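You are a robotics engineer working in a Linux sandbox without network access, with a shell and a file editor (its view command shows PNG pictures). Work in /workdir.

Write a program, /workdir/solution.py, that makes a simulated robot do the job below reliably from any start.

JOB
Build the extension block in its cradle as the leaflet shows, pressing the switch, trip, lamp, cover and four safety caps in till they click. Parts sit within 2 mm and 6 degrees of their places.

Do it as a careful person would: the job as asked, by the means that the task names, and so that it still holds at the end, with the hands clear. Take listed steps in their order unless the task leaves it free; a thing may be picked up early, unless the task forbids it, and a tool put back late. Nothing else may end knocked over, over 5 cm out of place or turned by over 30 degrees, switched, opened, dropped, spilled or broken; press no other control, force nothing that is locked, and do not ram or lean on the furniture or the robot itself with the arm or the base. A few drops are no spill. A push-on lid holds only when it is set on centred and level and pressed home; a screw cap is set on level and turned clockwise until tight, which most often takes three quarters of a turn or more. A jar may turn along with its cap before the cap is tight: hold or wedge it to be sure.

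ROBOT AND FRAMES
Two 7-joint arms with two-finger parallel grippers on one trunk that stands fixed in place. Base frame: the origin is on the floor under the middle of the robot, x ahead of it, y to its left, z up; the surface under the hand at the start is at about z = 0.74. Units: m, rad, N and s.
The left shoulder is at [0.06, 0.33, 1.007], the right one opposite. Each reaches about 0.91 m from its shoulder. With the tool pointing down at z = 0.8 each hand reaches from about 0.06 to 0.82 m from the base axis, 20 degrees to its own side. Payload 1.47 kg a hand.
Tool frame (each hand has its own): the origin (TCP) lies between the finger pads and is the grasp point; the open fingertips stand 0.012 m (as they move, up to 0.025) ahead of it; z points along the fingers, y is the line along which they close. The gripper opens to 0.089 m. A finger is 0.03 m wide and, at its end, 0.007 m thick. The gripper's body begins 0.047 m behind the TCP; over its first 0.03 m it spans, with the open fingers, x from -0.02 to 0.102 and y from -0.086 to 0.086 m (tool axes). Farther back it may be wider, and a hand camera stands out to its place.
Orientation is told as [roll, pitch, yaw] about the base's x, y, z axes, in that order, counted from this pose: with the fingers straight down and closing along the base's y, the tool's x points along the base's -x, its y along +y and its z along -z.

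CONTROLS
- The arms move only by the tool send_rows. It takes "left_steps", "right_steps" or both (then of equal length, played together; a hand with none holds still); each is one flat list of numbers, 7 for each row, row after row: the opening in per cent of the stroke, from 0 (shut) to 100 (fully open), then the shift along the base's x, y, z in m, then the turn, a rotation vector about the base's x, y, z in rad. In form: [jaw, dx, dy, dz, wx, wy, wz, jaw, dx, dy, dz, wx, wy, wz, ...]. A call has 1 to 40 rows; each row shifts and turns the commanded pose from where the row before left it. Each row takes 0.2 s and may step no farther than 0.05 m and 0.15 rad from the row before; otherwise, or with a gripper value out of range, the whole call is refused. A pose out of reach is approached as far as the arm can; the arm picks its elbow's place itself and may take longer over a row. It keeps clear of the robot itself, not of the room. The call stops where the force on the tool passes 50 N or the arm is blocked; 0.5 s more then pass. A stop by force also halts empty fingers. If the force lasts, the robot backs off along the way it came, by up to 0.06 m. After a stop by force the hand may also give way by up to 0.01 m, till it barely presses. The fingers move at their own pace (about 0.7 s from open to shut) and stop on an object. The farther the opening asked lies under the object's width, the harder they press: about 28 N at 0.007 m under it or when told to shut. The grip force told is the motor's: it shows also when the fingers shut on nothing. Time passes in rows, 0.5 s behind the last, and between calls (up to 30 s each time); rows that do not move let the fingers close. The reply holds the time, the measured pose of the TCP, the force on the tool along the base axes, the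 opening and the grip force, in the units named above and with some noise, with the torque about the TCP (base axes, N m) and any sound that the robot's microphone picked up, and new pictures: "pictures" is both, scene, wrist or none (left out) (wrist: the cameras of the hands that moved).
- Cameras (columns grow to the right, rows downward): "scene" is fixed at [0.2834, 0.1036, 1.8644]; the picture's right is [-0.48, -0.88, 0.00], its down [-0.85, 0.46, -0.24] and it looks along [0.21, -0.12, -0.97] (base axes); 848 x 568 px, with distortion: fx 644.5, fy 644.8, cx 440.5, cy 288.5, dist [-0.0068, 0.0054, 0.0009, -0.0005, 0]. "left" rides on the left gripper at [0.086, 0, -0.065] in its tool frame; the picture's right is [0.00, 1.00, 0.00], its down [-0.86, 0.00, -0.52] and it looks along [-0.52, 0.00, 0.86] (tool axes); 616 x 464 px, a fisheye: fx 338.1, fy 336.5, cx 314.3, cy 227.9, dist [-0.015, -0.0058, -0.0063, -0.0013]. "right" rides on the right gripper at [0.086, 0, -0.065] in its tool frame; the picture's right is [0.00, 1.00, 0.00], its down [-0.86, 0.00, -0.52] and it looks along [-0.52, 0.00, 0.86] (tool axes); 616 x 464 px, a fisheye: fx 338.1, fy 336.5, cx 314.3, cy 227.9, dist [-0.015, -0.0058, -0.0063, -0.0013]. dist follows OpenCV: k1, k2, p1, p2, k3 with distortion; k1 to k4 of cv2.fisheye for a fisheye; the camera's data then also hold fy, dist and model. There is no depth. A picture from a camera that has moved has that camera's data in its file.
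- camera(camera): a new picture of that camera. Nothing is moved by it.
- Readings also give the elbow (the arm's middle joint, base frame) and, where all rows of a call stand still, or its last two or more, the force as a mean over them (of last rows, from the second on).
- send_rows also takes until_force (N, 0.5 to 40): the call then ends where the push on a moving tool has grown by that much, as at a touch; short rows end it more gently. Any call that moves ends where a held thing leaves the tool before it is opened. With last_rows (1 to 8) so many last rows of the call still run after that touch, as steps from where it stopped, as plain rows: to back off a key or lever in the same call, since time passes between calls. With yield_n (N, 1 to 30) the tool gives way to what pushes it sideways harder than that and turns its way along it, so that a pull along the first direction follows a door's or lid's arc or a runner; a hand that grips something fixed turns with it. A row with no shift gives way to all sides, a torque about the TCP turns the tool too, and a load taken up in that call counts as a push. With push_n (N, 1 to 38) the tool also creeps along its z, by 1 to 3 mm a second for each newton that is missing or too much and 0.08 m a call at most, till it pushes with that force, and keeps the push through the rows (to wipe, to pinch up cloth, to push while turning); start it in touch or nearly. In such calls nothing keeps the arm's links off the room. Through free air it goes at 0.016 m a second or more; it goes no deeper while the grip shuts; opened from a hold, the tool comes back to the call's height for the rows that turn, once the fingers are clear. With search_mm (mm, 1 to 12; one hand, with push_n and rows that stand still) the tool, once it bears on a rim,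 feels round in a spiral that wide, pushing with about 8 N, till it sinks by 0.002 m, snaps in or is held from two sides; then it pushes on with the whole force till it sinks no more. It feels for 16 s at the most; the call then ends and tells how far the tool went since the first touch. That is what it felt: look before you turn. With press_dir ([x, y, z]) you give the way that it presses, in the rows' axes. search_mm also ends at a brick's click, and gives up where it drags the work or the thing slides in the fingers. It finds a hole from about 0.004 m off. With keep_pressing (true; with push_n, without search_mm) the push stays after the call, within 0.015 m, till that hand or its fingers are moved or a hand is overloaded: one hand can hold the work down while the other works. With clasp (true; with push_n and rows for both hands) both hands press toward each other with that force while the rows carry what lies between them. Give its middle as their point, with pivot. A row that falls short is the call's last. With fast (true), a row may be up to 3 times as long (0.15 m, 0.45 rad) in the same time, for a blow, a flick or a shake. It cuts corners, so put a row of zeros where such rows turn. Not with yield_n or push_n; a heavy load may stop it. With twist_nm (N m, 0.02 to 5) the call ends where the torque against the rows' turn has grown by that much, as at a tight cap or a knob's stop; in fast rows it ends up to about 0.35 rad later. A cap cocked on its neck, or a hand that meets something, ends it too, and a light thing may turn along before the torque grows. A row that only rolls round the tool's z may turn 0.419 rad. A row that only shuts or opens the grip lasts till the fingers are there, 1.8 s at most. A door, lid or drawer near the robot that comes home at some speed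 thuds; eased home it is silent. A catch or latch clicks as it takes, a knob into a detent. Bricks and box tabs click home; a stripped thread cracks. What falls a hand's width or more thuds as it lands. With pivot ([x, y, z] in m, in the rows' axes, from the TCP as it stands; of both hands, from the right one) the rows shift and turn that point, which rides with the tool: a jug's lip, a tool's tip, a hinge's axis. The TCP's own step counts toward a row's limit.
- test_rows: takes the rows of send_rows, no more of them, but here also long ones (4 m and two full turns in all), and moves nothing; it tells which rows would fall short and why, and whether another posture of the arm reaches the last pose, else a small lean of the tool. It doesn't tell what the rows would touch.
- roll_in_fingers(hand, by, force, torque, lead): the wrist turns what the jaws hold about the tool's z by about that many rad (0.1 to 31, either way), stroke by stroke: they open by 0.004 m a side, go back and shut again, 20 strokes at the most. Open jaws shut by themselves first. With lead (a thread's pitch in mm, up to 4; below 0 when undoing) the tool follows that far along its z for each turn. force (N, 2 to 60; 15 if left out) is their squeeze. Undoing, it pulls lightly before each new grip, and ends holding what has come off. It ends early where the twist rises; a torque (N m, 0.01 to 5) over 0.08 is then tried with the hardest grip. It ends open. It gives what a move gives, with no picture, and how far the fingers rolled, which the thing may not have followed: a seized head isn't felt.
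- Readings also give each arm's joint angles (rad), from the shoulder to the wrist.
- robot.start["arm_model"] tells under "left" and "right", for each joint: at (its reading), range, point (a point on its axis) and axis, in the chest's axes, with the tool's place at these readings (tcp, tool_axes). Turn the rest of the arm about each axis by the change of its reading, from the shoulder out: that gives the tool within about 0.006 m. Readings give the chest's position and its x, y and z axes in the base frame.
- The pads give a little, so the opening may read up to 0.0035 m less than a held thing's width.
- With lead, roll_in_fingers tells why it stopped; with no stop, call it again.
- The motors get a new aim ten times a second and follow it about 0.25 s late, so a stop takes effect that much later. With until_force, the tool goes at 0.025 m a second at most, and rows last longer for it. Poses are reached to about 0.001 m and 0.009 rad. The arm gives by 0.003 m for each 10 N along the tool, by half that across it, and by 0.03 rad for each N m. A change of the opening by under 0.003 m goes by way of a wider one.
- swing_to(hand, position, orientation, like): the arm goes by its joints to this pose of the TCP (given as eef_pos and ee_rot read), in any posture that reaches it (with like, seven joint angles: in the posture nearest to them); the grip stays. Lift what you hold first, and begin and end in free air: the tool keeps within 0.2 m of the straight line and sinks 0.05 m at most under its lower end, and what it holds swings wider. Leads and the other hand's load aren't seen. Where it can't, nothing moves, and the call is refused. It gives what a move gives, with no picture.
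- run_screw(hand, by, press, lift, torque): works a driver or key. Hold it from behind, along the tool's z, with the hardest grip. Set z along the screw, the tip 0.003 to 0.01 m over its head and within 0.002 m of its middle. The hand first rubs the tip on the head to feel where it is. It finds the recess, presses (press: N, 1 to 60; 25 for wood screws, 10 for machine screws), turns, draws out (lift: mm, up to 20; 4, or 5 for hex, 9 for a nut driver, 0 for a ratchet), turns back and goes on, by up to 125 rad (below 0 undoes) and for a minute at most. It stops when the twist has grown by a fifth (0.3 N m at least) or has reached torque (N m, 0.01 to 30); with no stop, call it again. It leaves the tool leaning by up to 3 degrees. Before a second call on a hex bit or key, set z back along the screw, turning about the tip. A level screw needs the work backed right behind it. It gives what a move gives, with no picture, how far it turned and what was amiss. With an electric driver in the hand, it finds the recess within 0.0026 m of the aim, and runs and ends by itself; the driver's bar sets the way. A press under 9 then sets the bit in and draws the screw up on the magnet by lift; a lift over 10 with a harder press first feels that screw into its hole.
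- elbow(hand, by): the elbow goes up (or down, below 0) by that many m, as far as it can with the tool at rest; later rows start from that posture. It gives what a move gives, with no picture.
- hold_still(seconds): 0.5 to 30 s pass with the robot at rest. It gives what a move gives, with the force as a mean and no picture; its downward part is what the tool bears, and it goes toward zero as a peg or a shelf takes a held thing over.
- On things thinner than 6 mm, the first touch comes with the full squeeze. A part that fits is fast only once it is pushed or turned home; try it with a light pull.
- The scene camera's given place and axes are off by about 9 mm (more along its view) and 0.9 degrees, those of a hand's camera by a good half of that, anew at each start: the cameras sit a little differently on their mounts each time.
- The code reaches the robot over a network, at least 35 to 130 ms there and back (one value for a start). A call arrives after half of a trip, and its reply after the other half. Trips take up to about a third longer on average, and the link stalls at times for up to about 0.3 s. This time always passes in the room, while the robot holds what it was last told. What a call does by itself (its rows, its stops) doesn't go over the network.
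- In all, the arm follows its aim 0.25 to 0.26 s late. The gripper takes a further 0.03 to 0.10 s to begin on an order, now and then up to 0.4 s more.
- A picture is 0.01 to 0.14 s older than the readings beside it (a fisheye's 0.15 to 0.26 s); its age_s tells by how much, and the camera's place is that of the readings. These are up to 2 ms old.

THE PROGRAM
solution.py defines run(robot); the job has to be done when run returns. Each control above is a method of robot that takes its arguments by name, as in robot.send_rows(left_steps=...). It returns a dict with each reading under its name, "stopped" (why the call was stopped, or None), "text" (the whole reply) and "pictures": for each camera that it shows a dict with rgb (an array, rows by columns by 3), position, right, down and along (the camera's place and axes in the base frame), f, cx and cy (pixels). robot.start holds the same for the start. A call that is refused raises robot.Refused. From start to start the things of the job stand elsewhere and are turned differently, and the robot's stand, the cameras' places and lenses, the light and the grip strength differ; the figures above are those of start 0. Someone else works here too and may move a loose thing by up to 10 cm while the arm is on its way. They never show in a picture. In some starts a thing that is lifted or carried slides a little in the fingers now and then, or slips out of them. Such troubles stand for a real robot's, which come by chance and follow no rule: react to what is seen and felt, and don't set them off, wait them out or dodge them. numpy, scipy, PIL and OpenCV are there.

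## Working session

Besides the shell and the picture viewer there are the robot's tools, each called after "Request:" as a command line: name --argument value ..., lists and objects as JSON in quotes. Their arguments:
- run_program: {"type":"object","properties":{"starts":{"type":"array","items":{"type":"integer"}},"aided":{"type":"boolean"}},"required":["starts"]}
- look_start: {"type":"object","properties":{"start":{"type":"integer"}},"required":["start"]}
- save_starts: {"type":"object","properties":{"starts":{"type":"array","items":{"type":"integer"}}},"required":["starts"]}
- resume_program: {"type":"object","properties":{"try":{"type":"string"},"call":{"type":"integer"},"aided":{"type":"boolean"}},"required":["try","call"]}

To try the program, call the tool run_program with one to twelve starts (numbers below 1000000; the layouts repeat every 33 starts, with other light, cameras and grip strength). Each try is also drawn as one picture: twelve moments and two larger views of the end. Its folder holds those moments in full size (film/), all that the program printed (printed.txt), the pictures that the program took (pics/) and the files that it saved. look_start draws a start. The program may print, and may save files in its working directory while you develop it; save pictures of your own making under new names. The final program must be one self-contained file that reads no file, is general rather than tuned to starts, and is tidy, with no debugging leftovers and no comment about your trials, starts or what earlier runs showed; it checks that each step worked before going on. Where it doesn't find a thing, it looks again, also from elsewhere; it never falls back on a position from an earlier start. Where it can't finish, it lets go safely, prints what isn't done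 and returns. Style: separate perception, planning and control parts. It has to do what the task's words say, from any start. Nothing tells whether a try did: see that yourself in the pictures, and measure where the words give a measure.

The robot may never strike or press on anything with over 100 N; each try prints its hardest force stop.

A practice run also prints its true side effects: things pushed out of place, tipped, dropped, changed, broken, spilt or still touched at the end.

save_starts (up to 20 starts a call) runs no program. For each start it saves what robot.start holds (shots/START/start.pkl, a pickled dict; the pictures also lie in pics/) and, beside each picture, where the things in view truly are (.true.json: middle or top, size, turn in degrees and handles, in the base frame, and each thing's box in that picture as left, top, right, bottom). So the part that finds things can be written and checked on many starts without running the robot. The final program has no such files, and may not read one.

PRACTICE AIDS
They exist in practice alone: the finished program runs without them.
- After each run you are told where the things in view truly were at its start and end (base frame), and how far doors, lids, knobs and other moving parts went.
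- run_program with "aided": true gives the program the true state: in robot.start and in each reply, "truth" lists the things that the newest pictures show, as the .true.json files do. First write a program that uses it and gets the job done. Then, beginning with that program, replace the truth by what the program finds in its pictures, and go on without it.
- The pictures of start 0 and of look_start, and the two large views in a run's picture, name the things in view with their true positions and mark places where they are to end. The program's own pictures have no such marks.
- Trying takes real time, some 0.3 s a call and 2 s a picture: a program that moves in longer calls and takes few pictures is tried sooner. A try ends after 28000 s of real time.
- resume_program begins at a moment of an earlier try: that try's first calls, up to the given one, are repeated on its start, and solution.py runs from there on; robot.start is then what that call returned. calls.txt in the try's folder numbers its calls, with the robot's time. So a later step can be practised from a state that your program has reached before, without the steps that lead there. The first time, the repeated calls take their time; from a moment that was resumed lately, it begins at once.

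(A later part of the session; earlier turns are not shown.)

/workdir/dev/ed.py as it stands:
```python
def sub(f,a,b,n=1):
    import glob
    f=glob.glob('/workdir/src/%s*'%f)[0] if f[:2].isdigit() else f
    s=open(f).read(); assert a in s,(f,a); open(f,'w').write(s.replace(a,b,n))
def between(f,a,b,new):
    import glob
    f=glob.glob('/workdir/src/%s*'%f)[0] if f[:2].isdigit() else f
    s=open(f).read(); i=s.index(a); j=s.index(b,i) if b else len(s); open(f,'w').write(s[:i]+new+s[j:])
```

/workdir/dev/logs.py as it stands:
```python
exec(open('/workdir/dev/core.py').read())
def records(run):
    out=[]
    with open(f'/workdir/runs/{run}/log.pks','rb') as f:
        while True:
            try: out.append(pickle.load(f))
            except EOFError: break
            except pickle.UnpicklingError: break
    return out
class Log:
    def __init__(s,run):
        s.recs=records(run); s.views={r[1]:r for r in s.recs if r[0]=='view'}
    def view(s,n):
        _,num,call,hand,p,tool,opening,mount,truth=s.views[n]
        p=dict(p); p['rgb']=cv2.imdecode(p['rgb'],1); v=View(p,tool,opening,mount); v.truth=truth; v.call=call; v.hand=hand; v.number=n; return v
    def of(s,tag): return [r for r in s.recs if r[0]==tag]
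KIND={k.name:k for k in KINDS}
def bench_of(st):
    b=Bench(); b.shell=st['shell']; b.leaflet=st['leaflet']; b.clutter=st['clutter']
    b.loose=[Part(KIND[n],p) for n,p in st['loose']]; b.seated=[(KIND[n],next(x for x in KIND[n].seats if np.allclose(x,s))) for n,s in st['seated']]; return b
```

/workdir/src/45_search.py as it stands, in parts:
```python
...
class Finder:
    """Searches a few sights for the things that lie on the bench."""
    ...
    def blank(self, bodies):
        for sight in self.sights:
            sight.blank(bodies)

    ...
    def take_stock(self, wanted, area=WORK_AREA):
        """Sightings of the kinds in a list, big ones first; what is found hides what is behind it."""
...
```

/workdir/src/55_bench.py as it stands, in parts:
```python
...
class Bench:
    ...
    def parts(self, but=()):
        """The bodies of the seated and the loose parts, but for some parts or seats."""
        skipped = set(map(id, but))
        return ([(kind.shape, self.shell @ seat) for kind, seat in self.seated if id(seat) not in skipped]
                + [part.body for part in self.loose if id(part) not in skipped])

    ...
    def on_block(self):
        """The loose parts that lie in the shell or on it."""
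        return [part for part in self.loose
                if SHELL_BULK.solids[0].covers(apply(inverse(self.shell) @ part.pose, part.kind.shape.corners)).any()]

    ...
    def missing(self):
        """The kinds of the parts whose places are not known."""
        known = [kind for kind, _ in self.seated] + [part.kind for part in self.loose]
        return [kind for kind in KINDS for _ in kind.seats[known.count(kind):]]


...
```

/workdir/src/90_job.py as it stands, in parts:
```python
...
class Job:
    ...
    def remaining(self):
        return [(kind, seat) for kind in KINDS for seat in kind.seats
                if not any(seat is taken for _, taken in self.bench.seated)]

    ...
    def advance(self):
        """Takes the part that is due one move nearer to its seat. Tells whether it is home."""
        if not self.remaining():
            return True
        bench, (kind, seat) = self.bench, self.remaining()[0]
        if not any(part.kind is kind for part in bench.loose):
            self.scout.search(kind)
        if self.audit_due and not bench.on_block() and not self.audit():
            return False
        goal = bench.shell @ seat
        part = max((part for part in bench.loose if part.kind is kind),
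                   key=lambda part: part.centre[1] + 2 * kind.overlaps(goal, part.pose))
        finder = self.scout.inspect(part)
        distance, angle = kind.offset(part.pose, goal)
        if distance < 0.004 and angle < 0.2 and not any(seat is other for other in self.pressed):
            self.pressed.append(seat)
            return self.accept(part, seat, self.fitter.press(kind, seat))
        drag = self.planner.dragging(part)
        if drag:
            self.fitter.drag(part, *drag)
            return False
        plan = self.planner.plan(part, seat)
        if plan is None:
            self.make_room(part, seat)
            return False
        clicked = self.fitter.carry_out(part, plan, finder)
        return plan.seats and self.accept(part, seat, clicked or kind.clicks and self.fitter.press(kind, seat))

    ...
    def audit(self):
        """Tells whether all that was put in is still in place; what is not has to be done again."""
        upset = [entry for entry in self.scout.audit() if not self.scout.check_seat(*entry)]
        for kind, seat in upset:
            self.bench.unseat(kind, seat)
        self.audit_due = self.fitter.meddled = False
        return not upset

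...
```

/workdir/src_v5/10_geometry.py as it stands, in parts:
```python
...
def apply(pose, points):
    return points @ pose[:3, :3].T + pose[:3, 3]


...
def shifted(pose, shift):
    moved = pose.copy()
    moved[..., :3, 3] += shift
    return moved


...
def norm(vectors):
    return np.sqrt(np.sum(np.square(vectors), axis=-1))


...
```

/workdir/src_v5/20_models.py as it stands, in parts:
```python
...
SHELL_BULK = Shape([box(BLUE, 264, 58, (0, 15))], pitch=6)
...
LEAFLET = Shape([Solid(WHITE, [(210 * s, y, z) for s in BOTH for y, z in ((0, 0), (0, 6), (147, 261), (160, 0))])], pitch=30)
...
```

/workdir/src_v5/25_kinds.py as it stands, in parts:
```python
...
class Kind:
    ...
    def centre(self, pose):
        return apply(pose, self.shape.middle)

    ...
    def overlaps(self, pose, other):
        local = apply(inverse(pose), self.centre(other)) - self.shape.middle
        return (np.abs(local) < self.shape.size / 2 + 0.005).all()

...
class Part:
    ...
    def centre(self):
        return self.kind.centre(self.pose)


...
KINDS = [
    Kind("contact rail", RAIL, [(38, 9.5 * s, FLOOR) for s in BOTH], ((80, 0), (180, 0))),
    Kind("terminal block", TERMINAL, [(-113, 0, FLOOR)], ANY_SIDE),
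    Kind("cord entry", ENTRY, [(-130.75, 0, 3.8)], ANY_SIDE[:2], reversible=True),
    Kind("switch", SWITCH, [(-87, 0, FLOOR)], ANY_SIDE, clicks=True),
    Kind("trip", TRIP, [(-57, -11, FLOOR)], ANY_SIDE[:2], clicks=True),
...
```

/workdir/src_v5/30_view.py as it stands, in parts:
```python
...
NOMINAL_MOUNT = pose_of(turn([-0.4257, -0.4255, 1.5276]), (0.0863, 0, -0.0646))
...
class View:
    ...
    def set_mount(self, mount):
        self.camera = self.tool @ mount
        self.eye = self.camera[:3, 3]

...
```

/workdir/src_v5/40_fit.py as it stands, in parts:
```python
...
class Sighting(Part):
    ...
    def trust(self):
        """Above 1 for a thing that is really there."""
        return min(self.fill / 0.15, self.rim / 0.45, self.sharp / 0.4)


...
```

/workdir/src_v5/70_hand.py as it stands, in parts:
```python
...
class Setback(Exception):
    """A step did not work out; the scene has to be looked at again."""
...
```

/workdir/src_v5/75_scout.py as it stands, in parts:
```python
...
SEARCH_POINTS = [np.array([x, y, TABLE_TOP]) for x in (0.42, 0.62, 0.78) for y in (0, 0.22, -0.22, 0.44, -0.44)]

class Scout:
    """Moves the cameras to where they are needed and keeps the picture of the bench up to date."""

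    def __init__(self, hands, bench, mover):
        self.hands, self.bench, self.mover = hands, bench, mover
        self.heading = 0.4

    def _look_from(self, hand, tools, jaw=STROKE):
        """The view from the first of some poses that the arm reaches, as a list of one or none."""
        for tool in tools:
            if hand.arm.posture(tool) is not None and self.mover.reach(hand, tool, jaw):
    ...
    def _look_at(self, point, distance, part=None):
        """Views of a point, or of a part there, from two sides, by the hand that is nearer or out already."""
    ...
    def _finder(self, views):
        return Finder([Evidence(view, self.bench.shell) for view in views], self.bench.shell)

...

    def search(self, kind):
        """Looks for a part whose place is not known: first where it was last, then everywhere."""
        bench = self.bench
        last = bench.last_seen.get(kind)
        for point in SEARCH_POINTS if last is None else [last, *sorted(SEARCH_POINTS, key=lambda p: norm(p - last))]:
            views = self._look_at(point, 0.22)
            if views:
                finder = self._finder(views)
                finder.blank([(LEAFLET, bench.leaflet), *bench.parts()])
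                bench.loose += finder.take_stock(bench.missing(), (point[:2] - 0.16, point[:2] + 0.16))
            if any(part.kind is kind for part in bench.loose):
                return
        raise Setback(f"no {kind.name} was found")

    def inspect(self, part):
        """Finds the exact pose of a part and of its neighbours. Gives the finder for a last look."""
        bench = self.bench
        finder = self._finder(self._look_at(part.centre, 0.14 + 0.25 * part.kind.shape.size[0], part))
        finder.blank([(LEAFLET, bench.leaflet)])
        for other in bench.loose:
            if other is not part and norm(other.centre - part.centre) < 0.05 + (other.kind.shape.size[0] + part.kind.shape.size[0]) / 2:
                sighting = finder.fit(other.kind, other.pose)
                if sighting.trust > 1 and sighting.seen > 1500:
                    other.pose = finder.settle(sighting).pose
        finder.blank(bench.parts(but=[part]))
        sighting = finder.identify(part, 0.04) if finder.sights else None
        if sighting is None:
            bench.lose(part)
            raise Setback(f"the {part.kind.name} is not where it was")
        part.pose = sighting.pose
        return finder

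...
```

```bash
cd /workdir; cat > /tmp/e5.py <<'E'
exec(open('/workdir/dev/ed.py').read())
sub('40','return min(self.fill / 0.15, self.rim / 0.45, self.sharp / 0.4)','return min(self.seen / 200, self.fill / 0.15, self.rim / 0.3, self.sharp / 0.3, self.traced / 0.9)')
between('75','    def search(self, kind):','    def inspect','''    def search(self, kind):
        """Looks for the parts of a kind whose places are not known: first where one was last, then everywhere."""
        bench = self.bench
        last = bench.last_seen.get(kind, bench.shell[:3, 3])
        block = apply(bench.shell, SHELL_BULK.corners)[:, :2]
        for point in [last, *sorted([bench.shell[:3, 3], *SEARCH_POINTS], key=lambda point: norm(point - last))]:
            finder = self._finder(self._look_at(point, 0.22))
            finder.blank([(LEAFLET, bench.leaflet), *bench.parts()])
            areas = [(0, (point[:2] - 0.16, point[:2] + 0.16))]
            areas += [(height, (block.min(axis=0) - 0.01, block.max(axis=0) + 0.01)) for height in BLOCK_LEVELS]
            for height, area in areas if finder.sights else ():
                bench.loose += Finder(finder.sights, shifted(bench.shell, height * Z)).take_stock(bench.missing(), area)
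                if kind not in bench.missing():
                    return
        self.heading += 1.3

''')
sub('75','''

class Scout:''','''BLOCK_LEVELS = (0.015, 0.03)  # heights over the board at which a part can lie that has fallen on the block


class Scout:''')
between('90','        bench, (kind, seat) = self.bench','        finder = self.scout.inspect(part)\n        distance','''        bench, (kind, seat) = self.bench, self.remaining()[0]
        for _ in range(2):
            if kind in bench.missing():
                self.scout.search(kind)
        if self.audit_due and not bench.on_block() and not self.audit():
            return False
        goal = bench.shell @ seat
        part = max((part for part in bench.loose if part.kind is kind), default=None,
                   key=lambda part: part.centre[1] + 2 * (part in bench.on_block()) + 2 * kind.overlaps(goal, part.pose))
        if part is None:
            raise Setback(f"no {kind.name} was found")
''')
E
python /tmp/e5.py
cat > dev/i3.py <<'E'
exec(open('/workdir/dev/logs.py').read())
np.set_printoptions(precision=0, suppress=True, linewidth=200); np.seterr(all='ignore')
# survey regression
for run in sys.argv[1:]:
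    L=Log(run); _,st,mounts=L.of('survey')[0]; b=bench_of(st)
    vs=[L.view(n) for n,r in L.views.items() if n<=18 and (r[7]==NOMINAL_MOUNT).all()]
    own=[]
    for h in (0,1):
        own+=[v for v in vs if v.hand==h and v.eye[2]-0.75>0.2 and v.opening>0.085][:4]
    for v in own: v.set_mount(mounts[v.hand])
    f=Scout(None,b,None)._finder(own); f.blank([(LEAFLET,b.leaflet)])
    found=f.take_stock([k for k in KINDS for _ in k.seats])
    bad=[(s.kind.name,s.centre*1000) for s in found if not any(p.kind is s.kind and norm(p.centre-s.centre)<0.006 for p in b.loose)]
    print(run,len(found),len(b.loose),bad,'least seen',sorted(round(s.seen) for s in found)[:3],'least trust %.2f'%min(s.trust for s in found),flush=True)
E
(python dev/i3.py 028_start12 028_start35 028_start44 028_start40 028_start29 > /tmp/o1 & python dev/i3.py 028_start26 028_start27 028_start32 027_start15 027_start24 > /tmp/o2; wait); cat /tmp/o1 /tmp/o2
```

```text
028_start12 16 16 [] least seen [874, 1307, 1381] least trust 1.50
028_start35 16 16 [] least seen [1296, 1416, 1820] least trust 1.47
028_start44 16 16 [] least seen [925, 1031, 1382] least trust 1.44
028_start40 16 16 [] least seen [672, 1003, 1285] least trust 1.55
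028_start29 16 16 [] least seen [565, 1573, 1650] least trust 1.42
028_start26 16 16 [] least seen [679, 939, 1064] least trust 1.40
028_start27 16 16 [] least seen [548, 1276, 1310] least trust 1.35
028_start32 16 16 [] least seen [634, 813, 1390] least trust 1.50
027_start15 16 16 [] least seen [886, 1224, 1428] least trust 1.46
027_start24 16 16 [] least seen [805, 1295, 1960] least trust 1.39
```

```bash
cd /workdir && ls && wc -l src/* && cat build.py && cat dev/drop.py && cat dev/trace.py
```

```text
build.py
dev
mont.py
pics
runs
shots
solution.py
src
src_v1
src_v2
src_v3
src_v4
src_v5
start0
tr.py
v
   222 src/10_geometry.py
   113 src/20_models.py
   110 src/25_kinds.py
   186 src/30_view.py
   100 src/35_colour.py
   128 src/40_fit.py
   228 src/45_search.py
   101 src/50_arm.py
   143 src/55_bench.py
    78 src/60_grasps.py
   228 src/65_plans.py
    53 src/67_routes.py
   168 src/70_hand.py
   185 src/75_scout.py
   164 src/80_fitter.py
   130 src/90_job.py
  2337 total
import glob,sys
files=sorted(glob.glob('/workdir/src/*.py'))+['/workdir/'+a for a in sys.argv[1:]]
open('/workdir/solution.py','w').write(''.join(open(f).read() for f in files).rstrip()+'\n')


# ---- practice only: lets parts fall onto the block
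def _inject():
    old = Fitter._hover; state = {}
    def hover(self, hand, place):
        if 'rng' not in state:
            rng = state['rng'] = np.random.default_rng(int(abs(self.link.robot.start['left_eef_pos'][0] * 1e4 + self.link.robot.start['right_eef_pos'][1] * 1e7)))
            state['when'] = set(rng.choice(np.arange(1, 16), 4, replace=False).tolist()); _say('drops at', sorted(state['when']))
        n, rng = len(self.bench.seated), state['rng']
        if n in state['when'] and self.meddled:
            state['when'].discard(n)
            off = np.array([rng.uniform(-0.05, 0.05), rng.uniform(-0.022, 0.022), 0])
            p = place.copy(); p[:3, 3] += off; p[0, 3] = np.clip(p[0, 3], -0.125, 0.125); p[:3, :3] = turn(Z * rng.uniform(-0.4, 0.4)) @ p[:3, :3]
            tool = self.bench.shell @ p @ inverse(hand.load.pose)
            lift = self.bench.relief().lift(tool[None], hand_cloud(hand.opening + 0.01, hand.load))[0]
            self.mover.travel(hand, shifted(tool, lift * Z))
            _say('  DROP', hand.load.kind.name, p[:2, 3] * 1000, 'lift %.0f' % (lift * 1000))
            hand.set_jaw(hand.opening + 0.008); hand.glide(shifted(hand.aim, 0.04 * Z)); hand.set_jaw(0)
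        return old(self, hand, place)
    Fitter._hover = hover
_inject()


# ---- development hooks
import pickle as _pk, time as _tm, traceback as _tb, zlib as _zl
np.set_printoptions(precision=1, suppress=True, linewidth=200)
_LOG = open('trace.txt', 'w', buffering=1); _PIC = open('log.pks', 'wb'); _S = {'n': 0, 'pic': 0, 'tag': ''}
_KEY = {'contact rail':'rail','terminal block':'terminal','cord entry':'entry','switch':'switch','trip':'trip','lamp':'lamp','outlet insert':'insert','cover':'cover','safety cap':'cap'}
def _say(*a): print('%4d %5.0f' % (_S['n'], _S.get('clock', 0)), *a, file=_LOG)
def _dump(*a): _pk.dump(a, _PIC); _PIC.flush()
def _true(kind, pose):
    c = kind.centre(pose); ts = [t for t in _S.get('truth') or [] if _KEY[kind.name] in t['name']]
    if not ts: return ''
    t = min(ts, key=lambda t: norm(c - t['centre']))
    return 'err%s tilt %.0f/%d' % ((c - t['centre']) * 1000, np.degrees(np.arccos(np.clip(pose[2, 2], -1, 1))), t['tilt'])
def _q(s): return 'f%.2f r%.2f s%.2f' % (s.fill, s.rim, s.sharp)
def _v(a): return '[' + ' '.join('%.1f' % x for x in a) + ']'
def _wrap(cls, name, after=None, before=None):
    old = getattr(cls, name)
    def new(self, *a, **k):
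        if before: before(self, *a, **k)
        r = old(self, *a, **k)
        if after: after(r, self, *a, **k)
        return r
    setattr(cls, name, new)
def _called(r, self, control, **k):
    _S['n'] += 1; _S['clock'] = r['clock']
    if r.get('truth'): _S['truth'] = r['truth']
    if r.get('heard'): _say('   heard', r['heard'])
    if r['stopped'] and 'until_force' in k and 'changed by as much' not in r['stopped'] and 'touch' not in r['stopped']: _say('   ?', r['stopped'][:110])
    if r['stopped'] and 'until_force' not in k or 'out of reach' in r['text'] or control != 'send_rows':
        _say('   !!', control, r['stopped'], [l for l in r['text'].split('\n') if not l.startswith(('left_', 'right_', 'clock', 'chest', 'truth'))][:4])
_wrap(Link, 'call', _called)
def _looked(v, hand):
    _S['pic'] += 1; v.number = _S['pic']; p = dict(hand.link.readings['pictures'][hand.side]); p['rgb'] = cv2.imencode('.png', v.rgb)[1]
    _dump('view', v.number, _S['n'], hand.index, p, v.tool, v.opening, hand.mount, hand.link.readings.get('truth'))
_wrap(Hand, 'look', _looked)
def _state(b): return dict(shell=b.shell, leaflet=b.leaflet, loose=[(p.kind.name, p.pose) for p in b.loose], seated=[(k.name, s) for k, s in b.seated], clutter=b.clutter)
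def _surveyed(r, sc):
    _say('survey', len(sc.bench.loose), 'missing', [k.name for k in sc.bench.missing()], 'shell', sc.bench.shell[:3, 3] * 1000, 'clutter', len(sc.bench.clutter), 'cpu %.0f' % _tm.process_time())
    _dump('survey', _state(sc.bench), [h.mount for h in sc.hands])
_wrap(Scout, 'survey', _surveyed)
_wrap(Scout, '_calibrate', lambda r, sc, hand, shell: _say('cal', hand.side, r[:3, 3] * 1000, 'from', shell[:3, 3] * 1000))
_wrap(Scout, 'search', lambda r, sc, kind: _say('  found', kind.name, [(p.centre * 1000) for p in sc.bench.loose if p.kind is kind]), lambda sc, kind: _say('  search', kind.name))
def _nums(f): return [s.view.number for s in f.sights]
def _ident(r, f, part, radius):
    _say('  seen', _nums(f), *((_v(r.centre * 1000), _true(part.kind, r.pose), _q(r)) if r else [None])); _dump('identify', _nums(f), part.kind.name, part.pose, r and r.pose, _state(_S['job'].bench))
_wrap(Finder, 'identify', _ident)
_wrap(Job, 'advance', None, lambda j: (_S.update(job=j), [_say('==', kind.name, seat[:2, 3] * 1000, 'cpu %.0f' % _tm.process_time()) for kind, seat in j.remaining()[:1]]))
def _desc(s):
    g = inverse(s.pose) @ s.tool
    return '%s t%.0f c%s tip%s' % ('LR'[s.hand], np.degrees(np.arccos(np.clip(-s.tool[2, 2], -1, 1))), 'xyz'[np.argmax(abs(g[:3, 1]))], (apply(g, Z * fingertip_lead(s.width)) * 1000).round().astype(int).tolist())
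def _planned(p, pl, part, *a, **k):
    _say('  plan', p and '%.1f %s %s-> %s %s' % (p.cost, _desc(p.pick), 'HANDOVER ' if p.handover else '', _desc(p.place), 'SEAT' if p.seats else 'mat%s' % (p.place.pose[:2, 3] * 1000)))
_wrap(Planner, 'plan', _planned); _wrap(Planner, 'clearing', _planned)
_wrap(Planner, 'dragging', lambda r, pl, part: r and _say('  drag', 'LR'[r[0].hand], r[0].tool[:3, 3] * 1000, 'by', (r[1].tool[:3, 3] - r[0].tool[:3, 3]) * 1000))
_wrap(Scout, 'recheck', lambda r, sc, part, hand, f: _say('  recheck', (part.centre - apply(inverse(r), part.centre)) * 1000, _true(part.kind, part.pose)))
_wrap(Fitter, '_seize', lambda r, ft, hand, kind, st, tool: _say('  seized w%.1f/%.1f' % (hand.opening * 1000, st.width * 1000), 'miss', apply(inverse(hand.pose), tool[:3, 3]) * 1000))
def _held(r, f, kind, pose, tool):
    d = step_between(*[inverse(tool) @ p @ pose_of(position=kind.shape.middle) for p in (pose, r.pose)])
    _say('  held', _nums(f), d[:3] * 1000, np.degrees(d[3:]), _q(r), _true(kind, r.pose), 'prior', _true(kind, pose)); _dump('held', _nums(f), kind.name, pose, tool, r.pose, _state(_S['job'].bench))
_wrap(Finder, 'find_held', _held)
def _force(h): return np.array(h.link.readings[h.side + '_wrist_force'])
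_wrap(Fitter, '_sink', lambda r, ft, hand, tool, force, step: _say('  sink', force, 'left %.1f' % (r * 1000), (hand.pose[:2, 3] - tool[:2, 3]) * 1000))
_wrap(Fitter, '_insert', lambda r, ft, hand, tool, probes: _say('  pushed', r, (hand.pose[:3, 3] - tool[:3, 3]) * 1000, 'F', _force(hand)))
def _seated(r, f, kind, pose, sur):
    d, a = kind.offset(r.pose, pose)
    _say('  seat', _nums(f), (r.centre - kind.centre(pose)) * 1000, '%.1f deg' % np.degrees(a), _q(r), 'true', _true(kind, pose)); _dump('seat', _nums(f), kind.name, pose, r.pose, _state(_S['job'].bench))
_wrap(Finder, 'find_seated', _seated)
_wrap(Fitter, 'press', lambda r, ft, k, s: _say('  pressed', k.name, r))
_wrap(Finder, 'follow', lambda r, f, shape, pose, sur: _say('  block', _nums(f), (r[0][:2, 3] - pose[:2, 3]) * 1000, 'yaw %.1f n %.0f share %.2f' % (turn_between(pose, r[0])[2] * 1000, r[1], r[2])))
_wrap(Scout, 'audit', lambda r, sc: _say('  audit', [k.name for k, _ in r]))
def _followed(r, h, poses, **k):
    d = step_between(h.aim, h.pose); _dump('call', _S['n'], h.index, h.aim, h.pose, _force(h), h.opening, h.jaw, len(poses), k, h.link.readings['stopped'], h.link.readings['text'] if not r else None, h.joints)
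_wrap(Hand, 'follow', _followed)
_wrap(Mover, '_unwind', lambda r, m, h: _say('  unwound', h.side, h.joints), lambda m, h: _say('  unwind', h.side, h.joints))
_old_init = Setback.__init__
def _init(self, *a): _old_init(self, *a); _say('  SETBACK', *a)
Setback.__init__ = _init
_run = run
def run(robot):
    try: _run(robot)
    except Exception: _say(_tb.format_exc()); raise
    finally: _say('END cpu %.0f' % _tm.process_time(), 'rss', __import__('resource').getrusage(0).ru_maxrss // 1024)
```

```bash
cd /workdir && cat src/90_job.py src/75_scout.py
```

```text
# ======================================================================================
# The job
# ======================================================================================

ATTEMPTS = 20


class Job:
    """Puts the parts in, in the leaflet's order."""

    def __init__(self, robot):
        self.link = Link(robot)
        self.hands, self.bench = self.link.hands, Bench()
        self.planner = Planner(self.bench, [hand.arm for hand in self.hands])
        self.mover = Mover(self.hands, self.bench, self.planner)
        self.scout = Scout(self.hands, self.bench, self.mover)
        self.fitter = Fitter(self.hands, self.bench, self.planner, self.mover, self.scout)
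        self.pressed, self.audit_due = [], False

    def remaining(self):
        return [(kind, seat) for kind in KINDS for seat in kind.seats
                if not any(seat is taken for _, taken in self.bench.seated)]

    def unlatched(self):
        """How many of the seated parts with a latch have not been heard to click, or have let go since."""
        return max(0, sum(kind.clicks for kind, _ in self.bench.seated) - (self.link.clicks - self.link.pops))

    def work(self):
        self.persist(self.scout.survey)
        while self.remaining():
            self.audit_due |= self.remaining()[0][0] is COVER_KIND
            self.persist(self.advance)

    def persist(self, step):
        """Repeats a step until it is done; after a setback the hands are emptied and the looks come from elsewhere."""
        for _ in range(ATTEMPTS):
            try:
                self.fitter.empty_hands()
                if step() is not False:
                    self.scout.heading = 0.4
                    return
            except (Setback, ValueError) as setback:  # a fit to pictures that show nothing ends in a ValueError
                print(f"Trying again: {setback}.")
                self.scout.heading += 1.3
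                self.audit_due |= self.fitter.meddled
        raise Setback("too many attempts at one step")

    def advance(self):
        """Takes the part that is due one move nearer to its seat. Tells whether it is home."""
        if not self.remaining():
            return True
        bench, (kind, seat) = self.bench, self.remaining()[0]
        for _ in range(2):
            if kind in bench.missing():
                self.scout.search(kind)
        if self.audit_due and not bench.on_block() and not self.audit():
            return False
        goal = bench.shell @ seat
        part = max((part for part in bench.loose if part.kind is kind), default=None,
                   key=lambda part: part.centre[1] + 2 * (part in bench.on_block()) + 2 * kind.overlaps(goal, part.pose))
        if part is None:
            raise Setback(f"no {kind.name} was found")
        finder = self.scout.inspect(part)
        distance, angle = kind.offset(part.pose, goal)
        if distance < 0.004 and angle < 0.2 and not any(seat is other for other in self.pressed):
            self.pressed.append(seat)
            return self.accept(part, seat, self.fitter.press(kind, seat))
        drag = self.planner.dragging(part)
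        if drag:
            self.fitter.drag(part, *drag)
            return False
        plan = self.planner.plan(part, seat)
        if plan is None:
            self.make_room(part, seat)
            return False
        clicked = self.fitter.carry_out(part, plan, finder)
        return plan.seats and self.accept(part, seat, clicked or kind.clicks and self.fitter.press(kind, seat))

    def accept(self, part, seat, clicked):
        """A part counts as done once it has clicked or is seen in its seat; latches that are not home get pressed again."""
        self.bench.seat(part, seat)
        if not (self.scout.check_seat(part.kind, seat) or clicked):
            self.bench.unseat(part.kind, seat)
            raise Setback(f"the {part.kind.name} is not seen in its seat")
        for kind, taken in 2 * self.bench.seated:
            if kind.clicks and self.unlatched():
                self.fitter.press(kind, taken)
        return True

    def audit(self):
        """Tells whether all that was put in is still in place; what is not has to be done again."""
        upset = [entry for entry in self.scout.audit() if not self.scout.check_seat(*entry)]
        for kind, seat in upset:
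            self.bench.unseat(kind, seat)
        self.audit_due = self.fitter.meddled = False
        return not upset

    def make_room(self, part, seat):
        """Takes away the nearest of the parts that block a part or its seat."""
        bench = self.bench
        own = np.vstack([apply(pose, part.kind.shape.cloud[::10]) for pose in (part.pose, bench.shell @ seat)])
        gaps = {other: other.kind.shape.distance(apply(inverse(other.pose), own)).min() for other in bench.loose}
        near = sorted((other for other in gaps if other is not part and gaps[other] < 0.06), key=gaps.get)
        for other in near if self.planner.plan(part, seat, without=near) else ():
            if self.planner.clearing(other):
                finder = self.scout.inspect(other)
                plan = self.planner.clearing(other)
                if plan:
                    self.fitter.carry_out(other, plan, finder)
                    return
        raise Setback(f"no way was found to take up the {part.kind.name} and put it in")

    def leave(self):
        """Lets go of everything and takes both hands out of the way."""
        for step in (self.fitter.empty_hands, *(functools.partial(self.mover.park, hand) for hand in self.hands)):
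            try:
                step()
            except Setback as setback:
                print(f"While leaving: {setback}.")


def run(robot):
    job = Job(robot)
    try:
        job.work()
    except Setback as setback:
        print(f"Giving up: {setback}.")
    job.leave()
    undone = [kind.name for kind, _ in job.remaining()] + ["a latch that was not heard to click"] * job.unlatched()
    print(f"Not done: {', '.join(undone)}." if undone else "The extension block is built.")
# ======================================================================================
# Control: going to look
# ======================================================================================

# The point looked at (y outward), the tool's pitch and the camera's distance.
SURVEY_LOOKS = ((0.48, 0.35, 0.45, 0.26), (0.73, 0.35, 0.05, 0.28), (0.73, 0.11, 0.05, 0.28), (0.48, 0.11, 0.45, 0.26))
# The tool's yaw and pitch, the camera's distance, the jaws' opening, and how far along the shell it looks.
CALIBRATION_LOOKS = ((0, 0.45, 0.2, 0.089, 0.08), (0, -0.15, 0.16, 0.045, -0.07), (1.57, 0, 0.17, 0.02, 0.06),
                     (2.9, 0.3, 0.17, 0.066, -0.03), (4.5, 0.3, 0.19, 0.03, 0.04))
SEARCH_POINTS = [np.array([x, y, TABLE_TOP]) for x in (0.42, 0.62, 0.78) for y in (0, 0.22, -0.22, 0.44, -0.44)]
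BLOCK_LEVELS = (0.015, 0.03)  # heights over the board at which a part can lie that has fallen on the block


class Scout:
    """Moves the cameras to where they are needed and keeps the picture of the bench up to date."""

    def __init__(self, hands, bench, mover):
        self.hands, self.bench, self.mover = hands, bench, mover
        self.heading = 0.4

    def _look_from(self, hand, tools, jaw=STROKE):
        """The view from the first of some poses that the arm reaches, as a list of one or none."""
        for tool in tools:
            if hand.arm.posture(tool) is not None and self.mover.reach(hand, tool, jaw):
                return [hand.look()]
        return []

    def _look_at(self, point, distance, part=None):
        """Views of a point, or of a part there, from two sides, by the hand that is nearer or out already."""
        relief, screens = self.bench.relief(), self.bench.relief(but=[part]) if part else Relief()
        for hand in sorted(self.hands, key=lambda h: 0.12 * self.mover.parked(h) - h.arm.outward * point[1]):
            tools = viewpoints(hand.arm, relief, screens, point, distance, self.heading)
            if tools:
                return [view for tool in tools for view in self._look_from(hand, [tool])]
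        return []

    def _finder(self, views):
        return Finder([Evidence(view, self.bench.shell) for view in views], self.bench.shell)

    def survey(self):
        """Finds the shell, trues up both cameras on it, and then finds everything else."""
        bench, views, shells = self.bench, [], []
        for hand in self.hands:
            own = []
            for x, y, pitch, distance in SURVEY_LOOKS:
                point = np.array([x, y * hand.arm.outward, BOARD_TOP])
                yaw = np.arctan2(*(point - hand.arm.shoulder)[1::-1]) + self.heading * hand.arm.outward
                own += self._look_from(hand, [camera_pose(point, distance, attitude(yaw, p)) for p in (pitch, pitch - 0.25)])
            shells.append(self._calibrate(hand, shells[0] if shells else self._finder(own).find_shell()))
            bench.shell = nudged(shells[0], step_between(shells[0], shells[-1]) / 2)
            for view in own:
                view.set_mount(hand.mount)
            views += own
        finder = self._finder(views)
        bench.leaflet = finder.find_leaflet()
        finder.blank([(LEAFLET, bench.leaflet)])
        bench.loose = finder.take_stock(bench.missing())
        bench.clutter = finder.clutter()

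    def _calibrate(self, hand, shell):
        """Trues up a hand's camera; where a look is too far, it aims at the shell's nearer end or leans the other way."""
        views, outward = [], hand.arm.outward
        for yaw, pitch, distance, jaw, along in CALIBRATION_LOOKS:
            choices = itertools.product((pitch, pitch - 0.3 * np.cos(yaw)), (along, 0.12), (0, 0.3, -0.3))
            views += self._look_from(hand, [camera_pose(shell[:3, 3] + (0, y * outward, 0.008), distance,
                                                        attitude(outward * yaw + aside, lean)) for lean, y, aside in choices], jaw)
        if len(views) < 3:
            raise Setback(f"the {hand.side} hand could not look the shell over")
        mount, shell, share = calibrate(views, shell)
        if share < 0.5:
            raise Setback("the shell was not made out")
        hand.mount = mount
        return shell

    def search(self, kind):
        """Looks for the parts of a kind whose places are not known: first where one was last, then everywhere."""
        bench = self.bench
        last = bench.last_seen.get(kind, bench.shell[:3, 3])
        block = apply(bench.shell, SHELL_BULK.corners)[:, :2]
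        for point in [last, *sorted([bench.shell[:3, 3], *SEARCH_POINTS], key=lambda point: norm(point - last))]:
            finder = self._finder(self._look_at(point, 0.22))
            finder.blank([(LEAFLET, bench.leaflet), *bench.parts()])
            areas = [(0, (point[:2] - 0.16, point[:2] + 0.16))]
            areas += [(height, (block.min(axis=0) - 0.01, block.max(axis=0) + 0.01)) for height in BLOCK_LEVELS]
            for height, area in areas if finder.sights else ():
                bench.loose += Finder(finder.sights, shifted(bench.shell, height * Z)).take_stock(bench.missing(), area)
                if kind not in bench.missing():
                    return
        self.heading += 1.3

    def inspect(self, part):
        """Finds the exact pose of a part and of its neighbours. Gives the finder for a last look."""
        bench = self.bench
        finder = self._finder(self._look_at(part.centre, 0.14 + 0.25 * part.kind.shape.size[0], part))
        finder.blank([(LEAFLET, bench.leaflet)])
        for other in bench.loose:
            if other is not part and norm(other.centre - part.centre) < 0.05 + (other.kind.shape.size[0] + part.kind.shape.size[0]) / 2:
                sighting = finder.fit(other.kind, other.pose)
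                if sighting.trust > 1 and sighting.seen > 1500:
                    other.pose = finder.settle(sighting).pose
        finder.blank(bench.parts(but=[part]))
        sighting = finder.identify(part, 0.04) if finder.sights else None
        if sighting is None:
            bench.lose(part)
            raise Setback(f"the {part.kind.name} is not where it was")
        part.pose = sighting.pose
        return finder

    def recheck(self, part, hand, finder):
        """A last look from just above a part. Gives the small motion by which its pose was corrected."""
        kind, before, last = part.kind, part.pose, self._finder([hand.look()])
        last.blank([(LEAFLET, self.bench.leaflet), *self.bench.parts(but=[part])])
        finder = Finder(finder.sights + last.sights, finder.shell)
        part.pose = kind.nearest_twin(finder.confirm(finder.fit(kind, before, FINE)).pose, before)
        distance, angle = kind.offset(part.pose, before)
        if distance > 0.004 or angle > 0.2 or last.fit(kind, part.pose, FINE).traced < 0.5:
            raise Setback(f"the {kind.name} does not lie as it seemed to")
        return part.pose @ inverse(before)

    def check_load(self, hand, helper=None):
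        """Finds how a part lies in the fingers, and trues up the shell behind it. Tells whether the part has slid."""
        load, views = hand.load, [each.look() for each in (hand, helper) if each]
        finder, tool = self._finder(views), views[0].tool
        if helper:
            finder.sights[0].blank(jaws(views[1].tool, views[1].opening))
            finder.sights[1].blank(jaws(tool, views[0].opening))
        seen = inverse(tool) @ finder.find_held(load.kind, tool @ load.pose, tool).pose
        slid = norm(apply(seen, load.kind.shape.corners) - apply(load.pose, load.kind.shape.corners)).max() > 0.0025
        load.pose = nudged(load.pose, step_between(load.pose, seen) * (1 if slid else 0.5))
        if not helper:
            self._track(finder, [(load.kind.shape, tool @ load.pose)])
        return slid

    def _outside(self):
        """What shows of the block, with its place in the shell's frame."""
        return (COVER, COVER_KIND.seats[0]) if self.bench.covered else (SHELL, np.eye(4))

    def _track(self, finder, also=()):
        """Trues up the shell's pose, since the board can slide. Tells whether the block was made out."""
        bench, (shape, place) = self.bench, self._outside()
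        others = [body for body in bench.parts() if body[0] is not shape]
        pose, found, share = finder.follow(shape, bench.shell @ place, [*others, *also])
        if found < 100 or share < 0.48:
            return False
        step = step_between(bench.shell, pose @ inverse(place))
        bench.shell = nudged(bench.shell, step * (1 - 1 / (1 + found / 400 + (norm(step[:3]) / 0.0009) ** 4)))
        return True

    def _sits(self, finder, kind, seat):
        goal = self.bench.shell @ seat
        sighting = finder.find_seated(kind, goal, [(SHELL, self.bench.shell), *self.bench.parts(but=[seat])])
        distance, angle = kind.offset(sighting.pose, goal)
        return sighting.traced > 0.8 and distance < 0.002 and angle < 0.11

    def check_seat(self, kind, seat):
        """Whether a part is seen in its seat by the hand that has just left it, or else from two other sides."""
        views = [min(self.hands, key=self.mover.parked).look()]
        for again in (False, True):
            if again:
                views = self._look_at(kind.centre(self.bench.shell @ seat), 0.15 + 0.25 * kind.shape.size[0])
            finder = self._finder(views)
            if views and self._track(finder) and self._sits(finder, kind, seat):
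                return True
        return False

    def audit(self):
        """Looks the block over from end to end. Gives those of its unlatched parts that are not seen in their seats."""
        bench = self.bench
        finder = self._finder([view for x in (-0.08, 0.05) for view in self._look_at(apply(bench.shell, x * X + 0.02 * Z), 0.17)])
        if not (finder.sights and self._track(finder)):
            self._find_block()
            raise Setback("the block was not where it had been")
        return [(kind, seat) for kind, seat in bench.seated
                if not (bench.covered or kind.clicks or kind.slender or self._sits(finder, kind, seat))]

    def _find_block(self):
        """Looks for a block that has been moved a good way."""
        bench, (shape, place) = self.bench, self._outside()
        views, steps = self._look_at(bench.shell[:3, 3], 0.3), np.arange(-0.12, 0.13, 0.02)
        finder = Finder([Evidence(view) for view in views], None)
        pose = finder.find_upright(COVER_KIND if bench.covered else SHELL_KIND, bench.shell @ place, steps, steps, 4 * steps)
        if views and finder.follow(shape, pose, ())[2] > 0.35:
            bench.shell = finder.follow(shape, pose, ())[0] @ inverse(place)
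```

```bash
cd /workdir && python build.py dev/trace.py dev/drop.py && python -c "import ast;ast.parse(open('solution.py').read())" && cp -r src src_v6 && cat dev/sb.sh
```

```text
#!/bin/bash
# setbacks with context:  sb.sh run [before after]
for f in /workdir/runs/$1_*/trace.txt; do echo "#### $(basename $(dirname $f)) $(tail -1 $f)"; grep -v "block \[\|seat \[\|heard\|unw\|swing_to None\|swing_to was" $f | cut -c1-160 | grep -B${2:-5} -A${3:-1} "SETBACK\|Traceback\|  drag"; done
```

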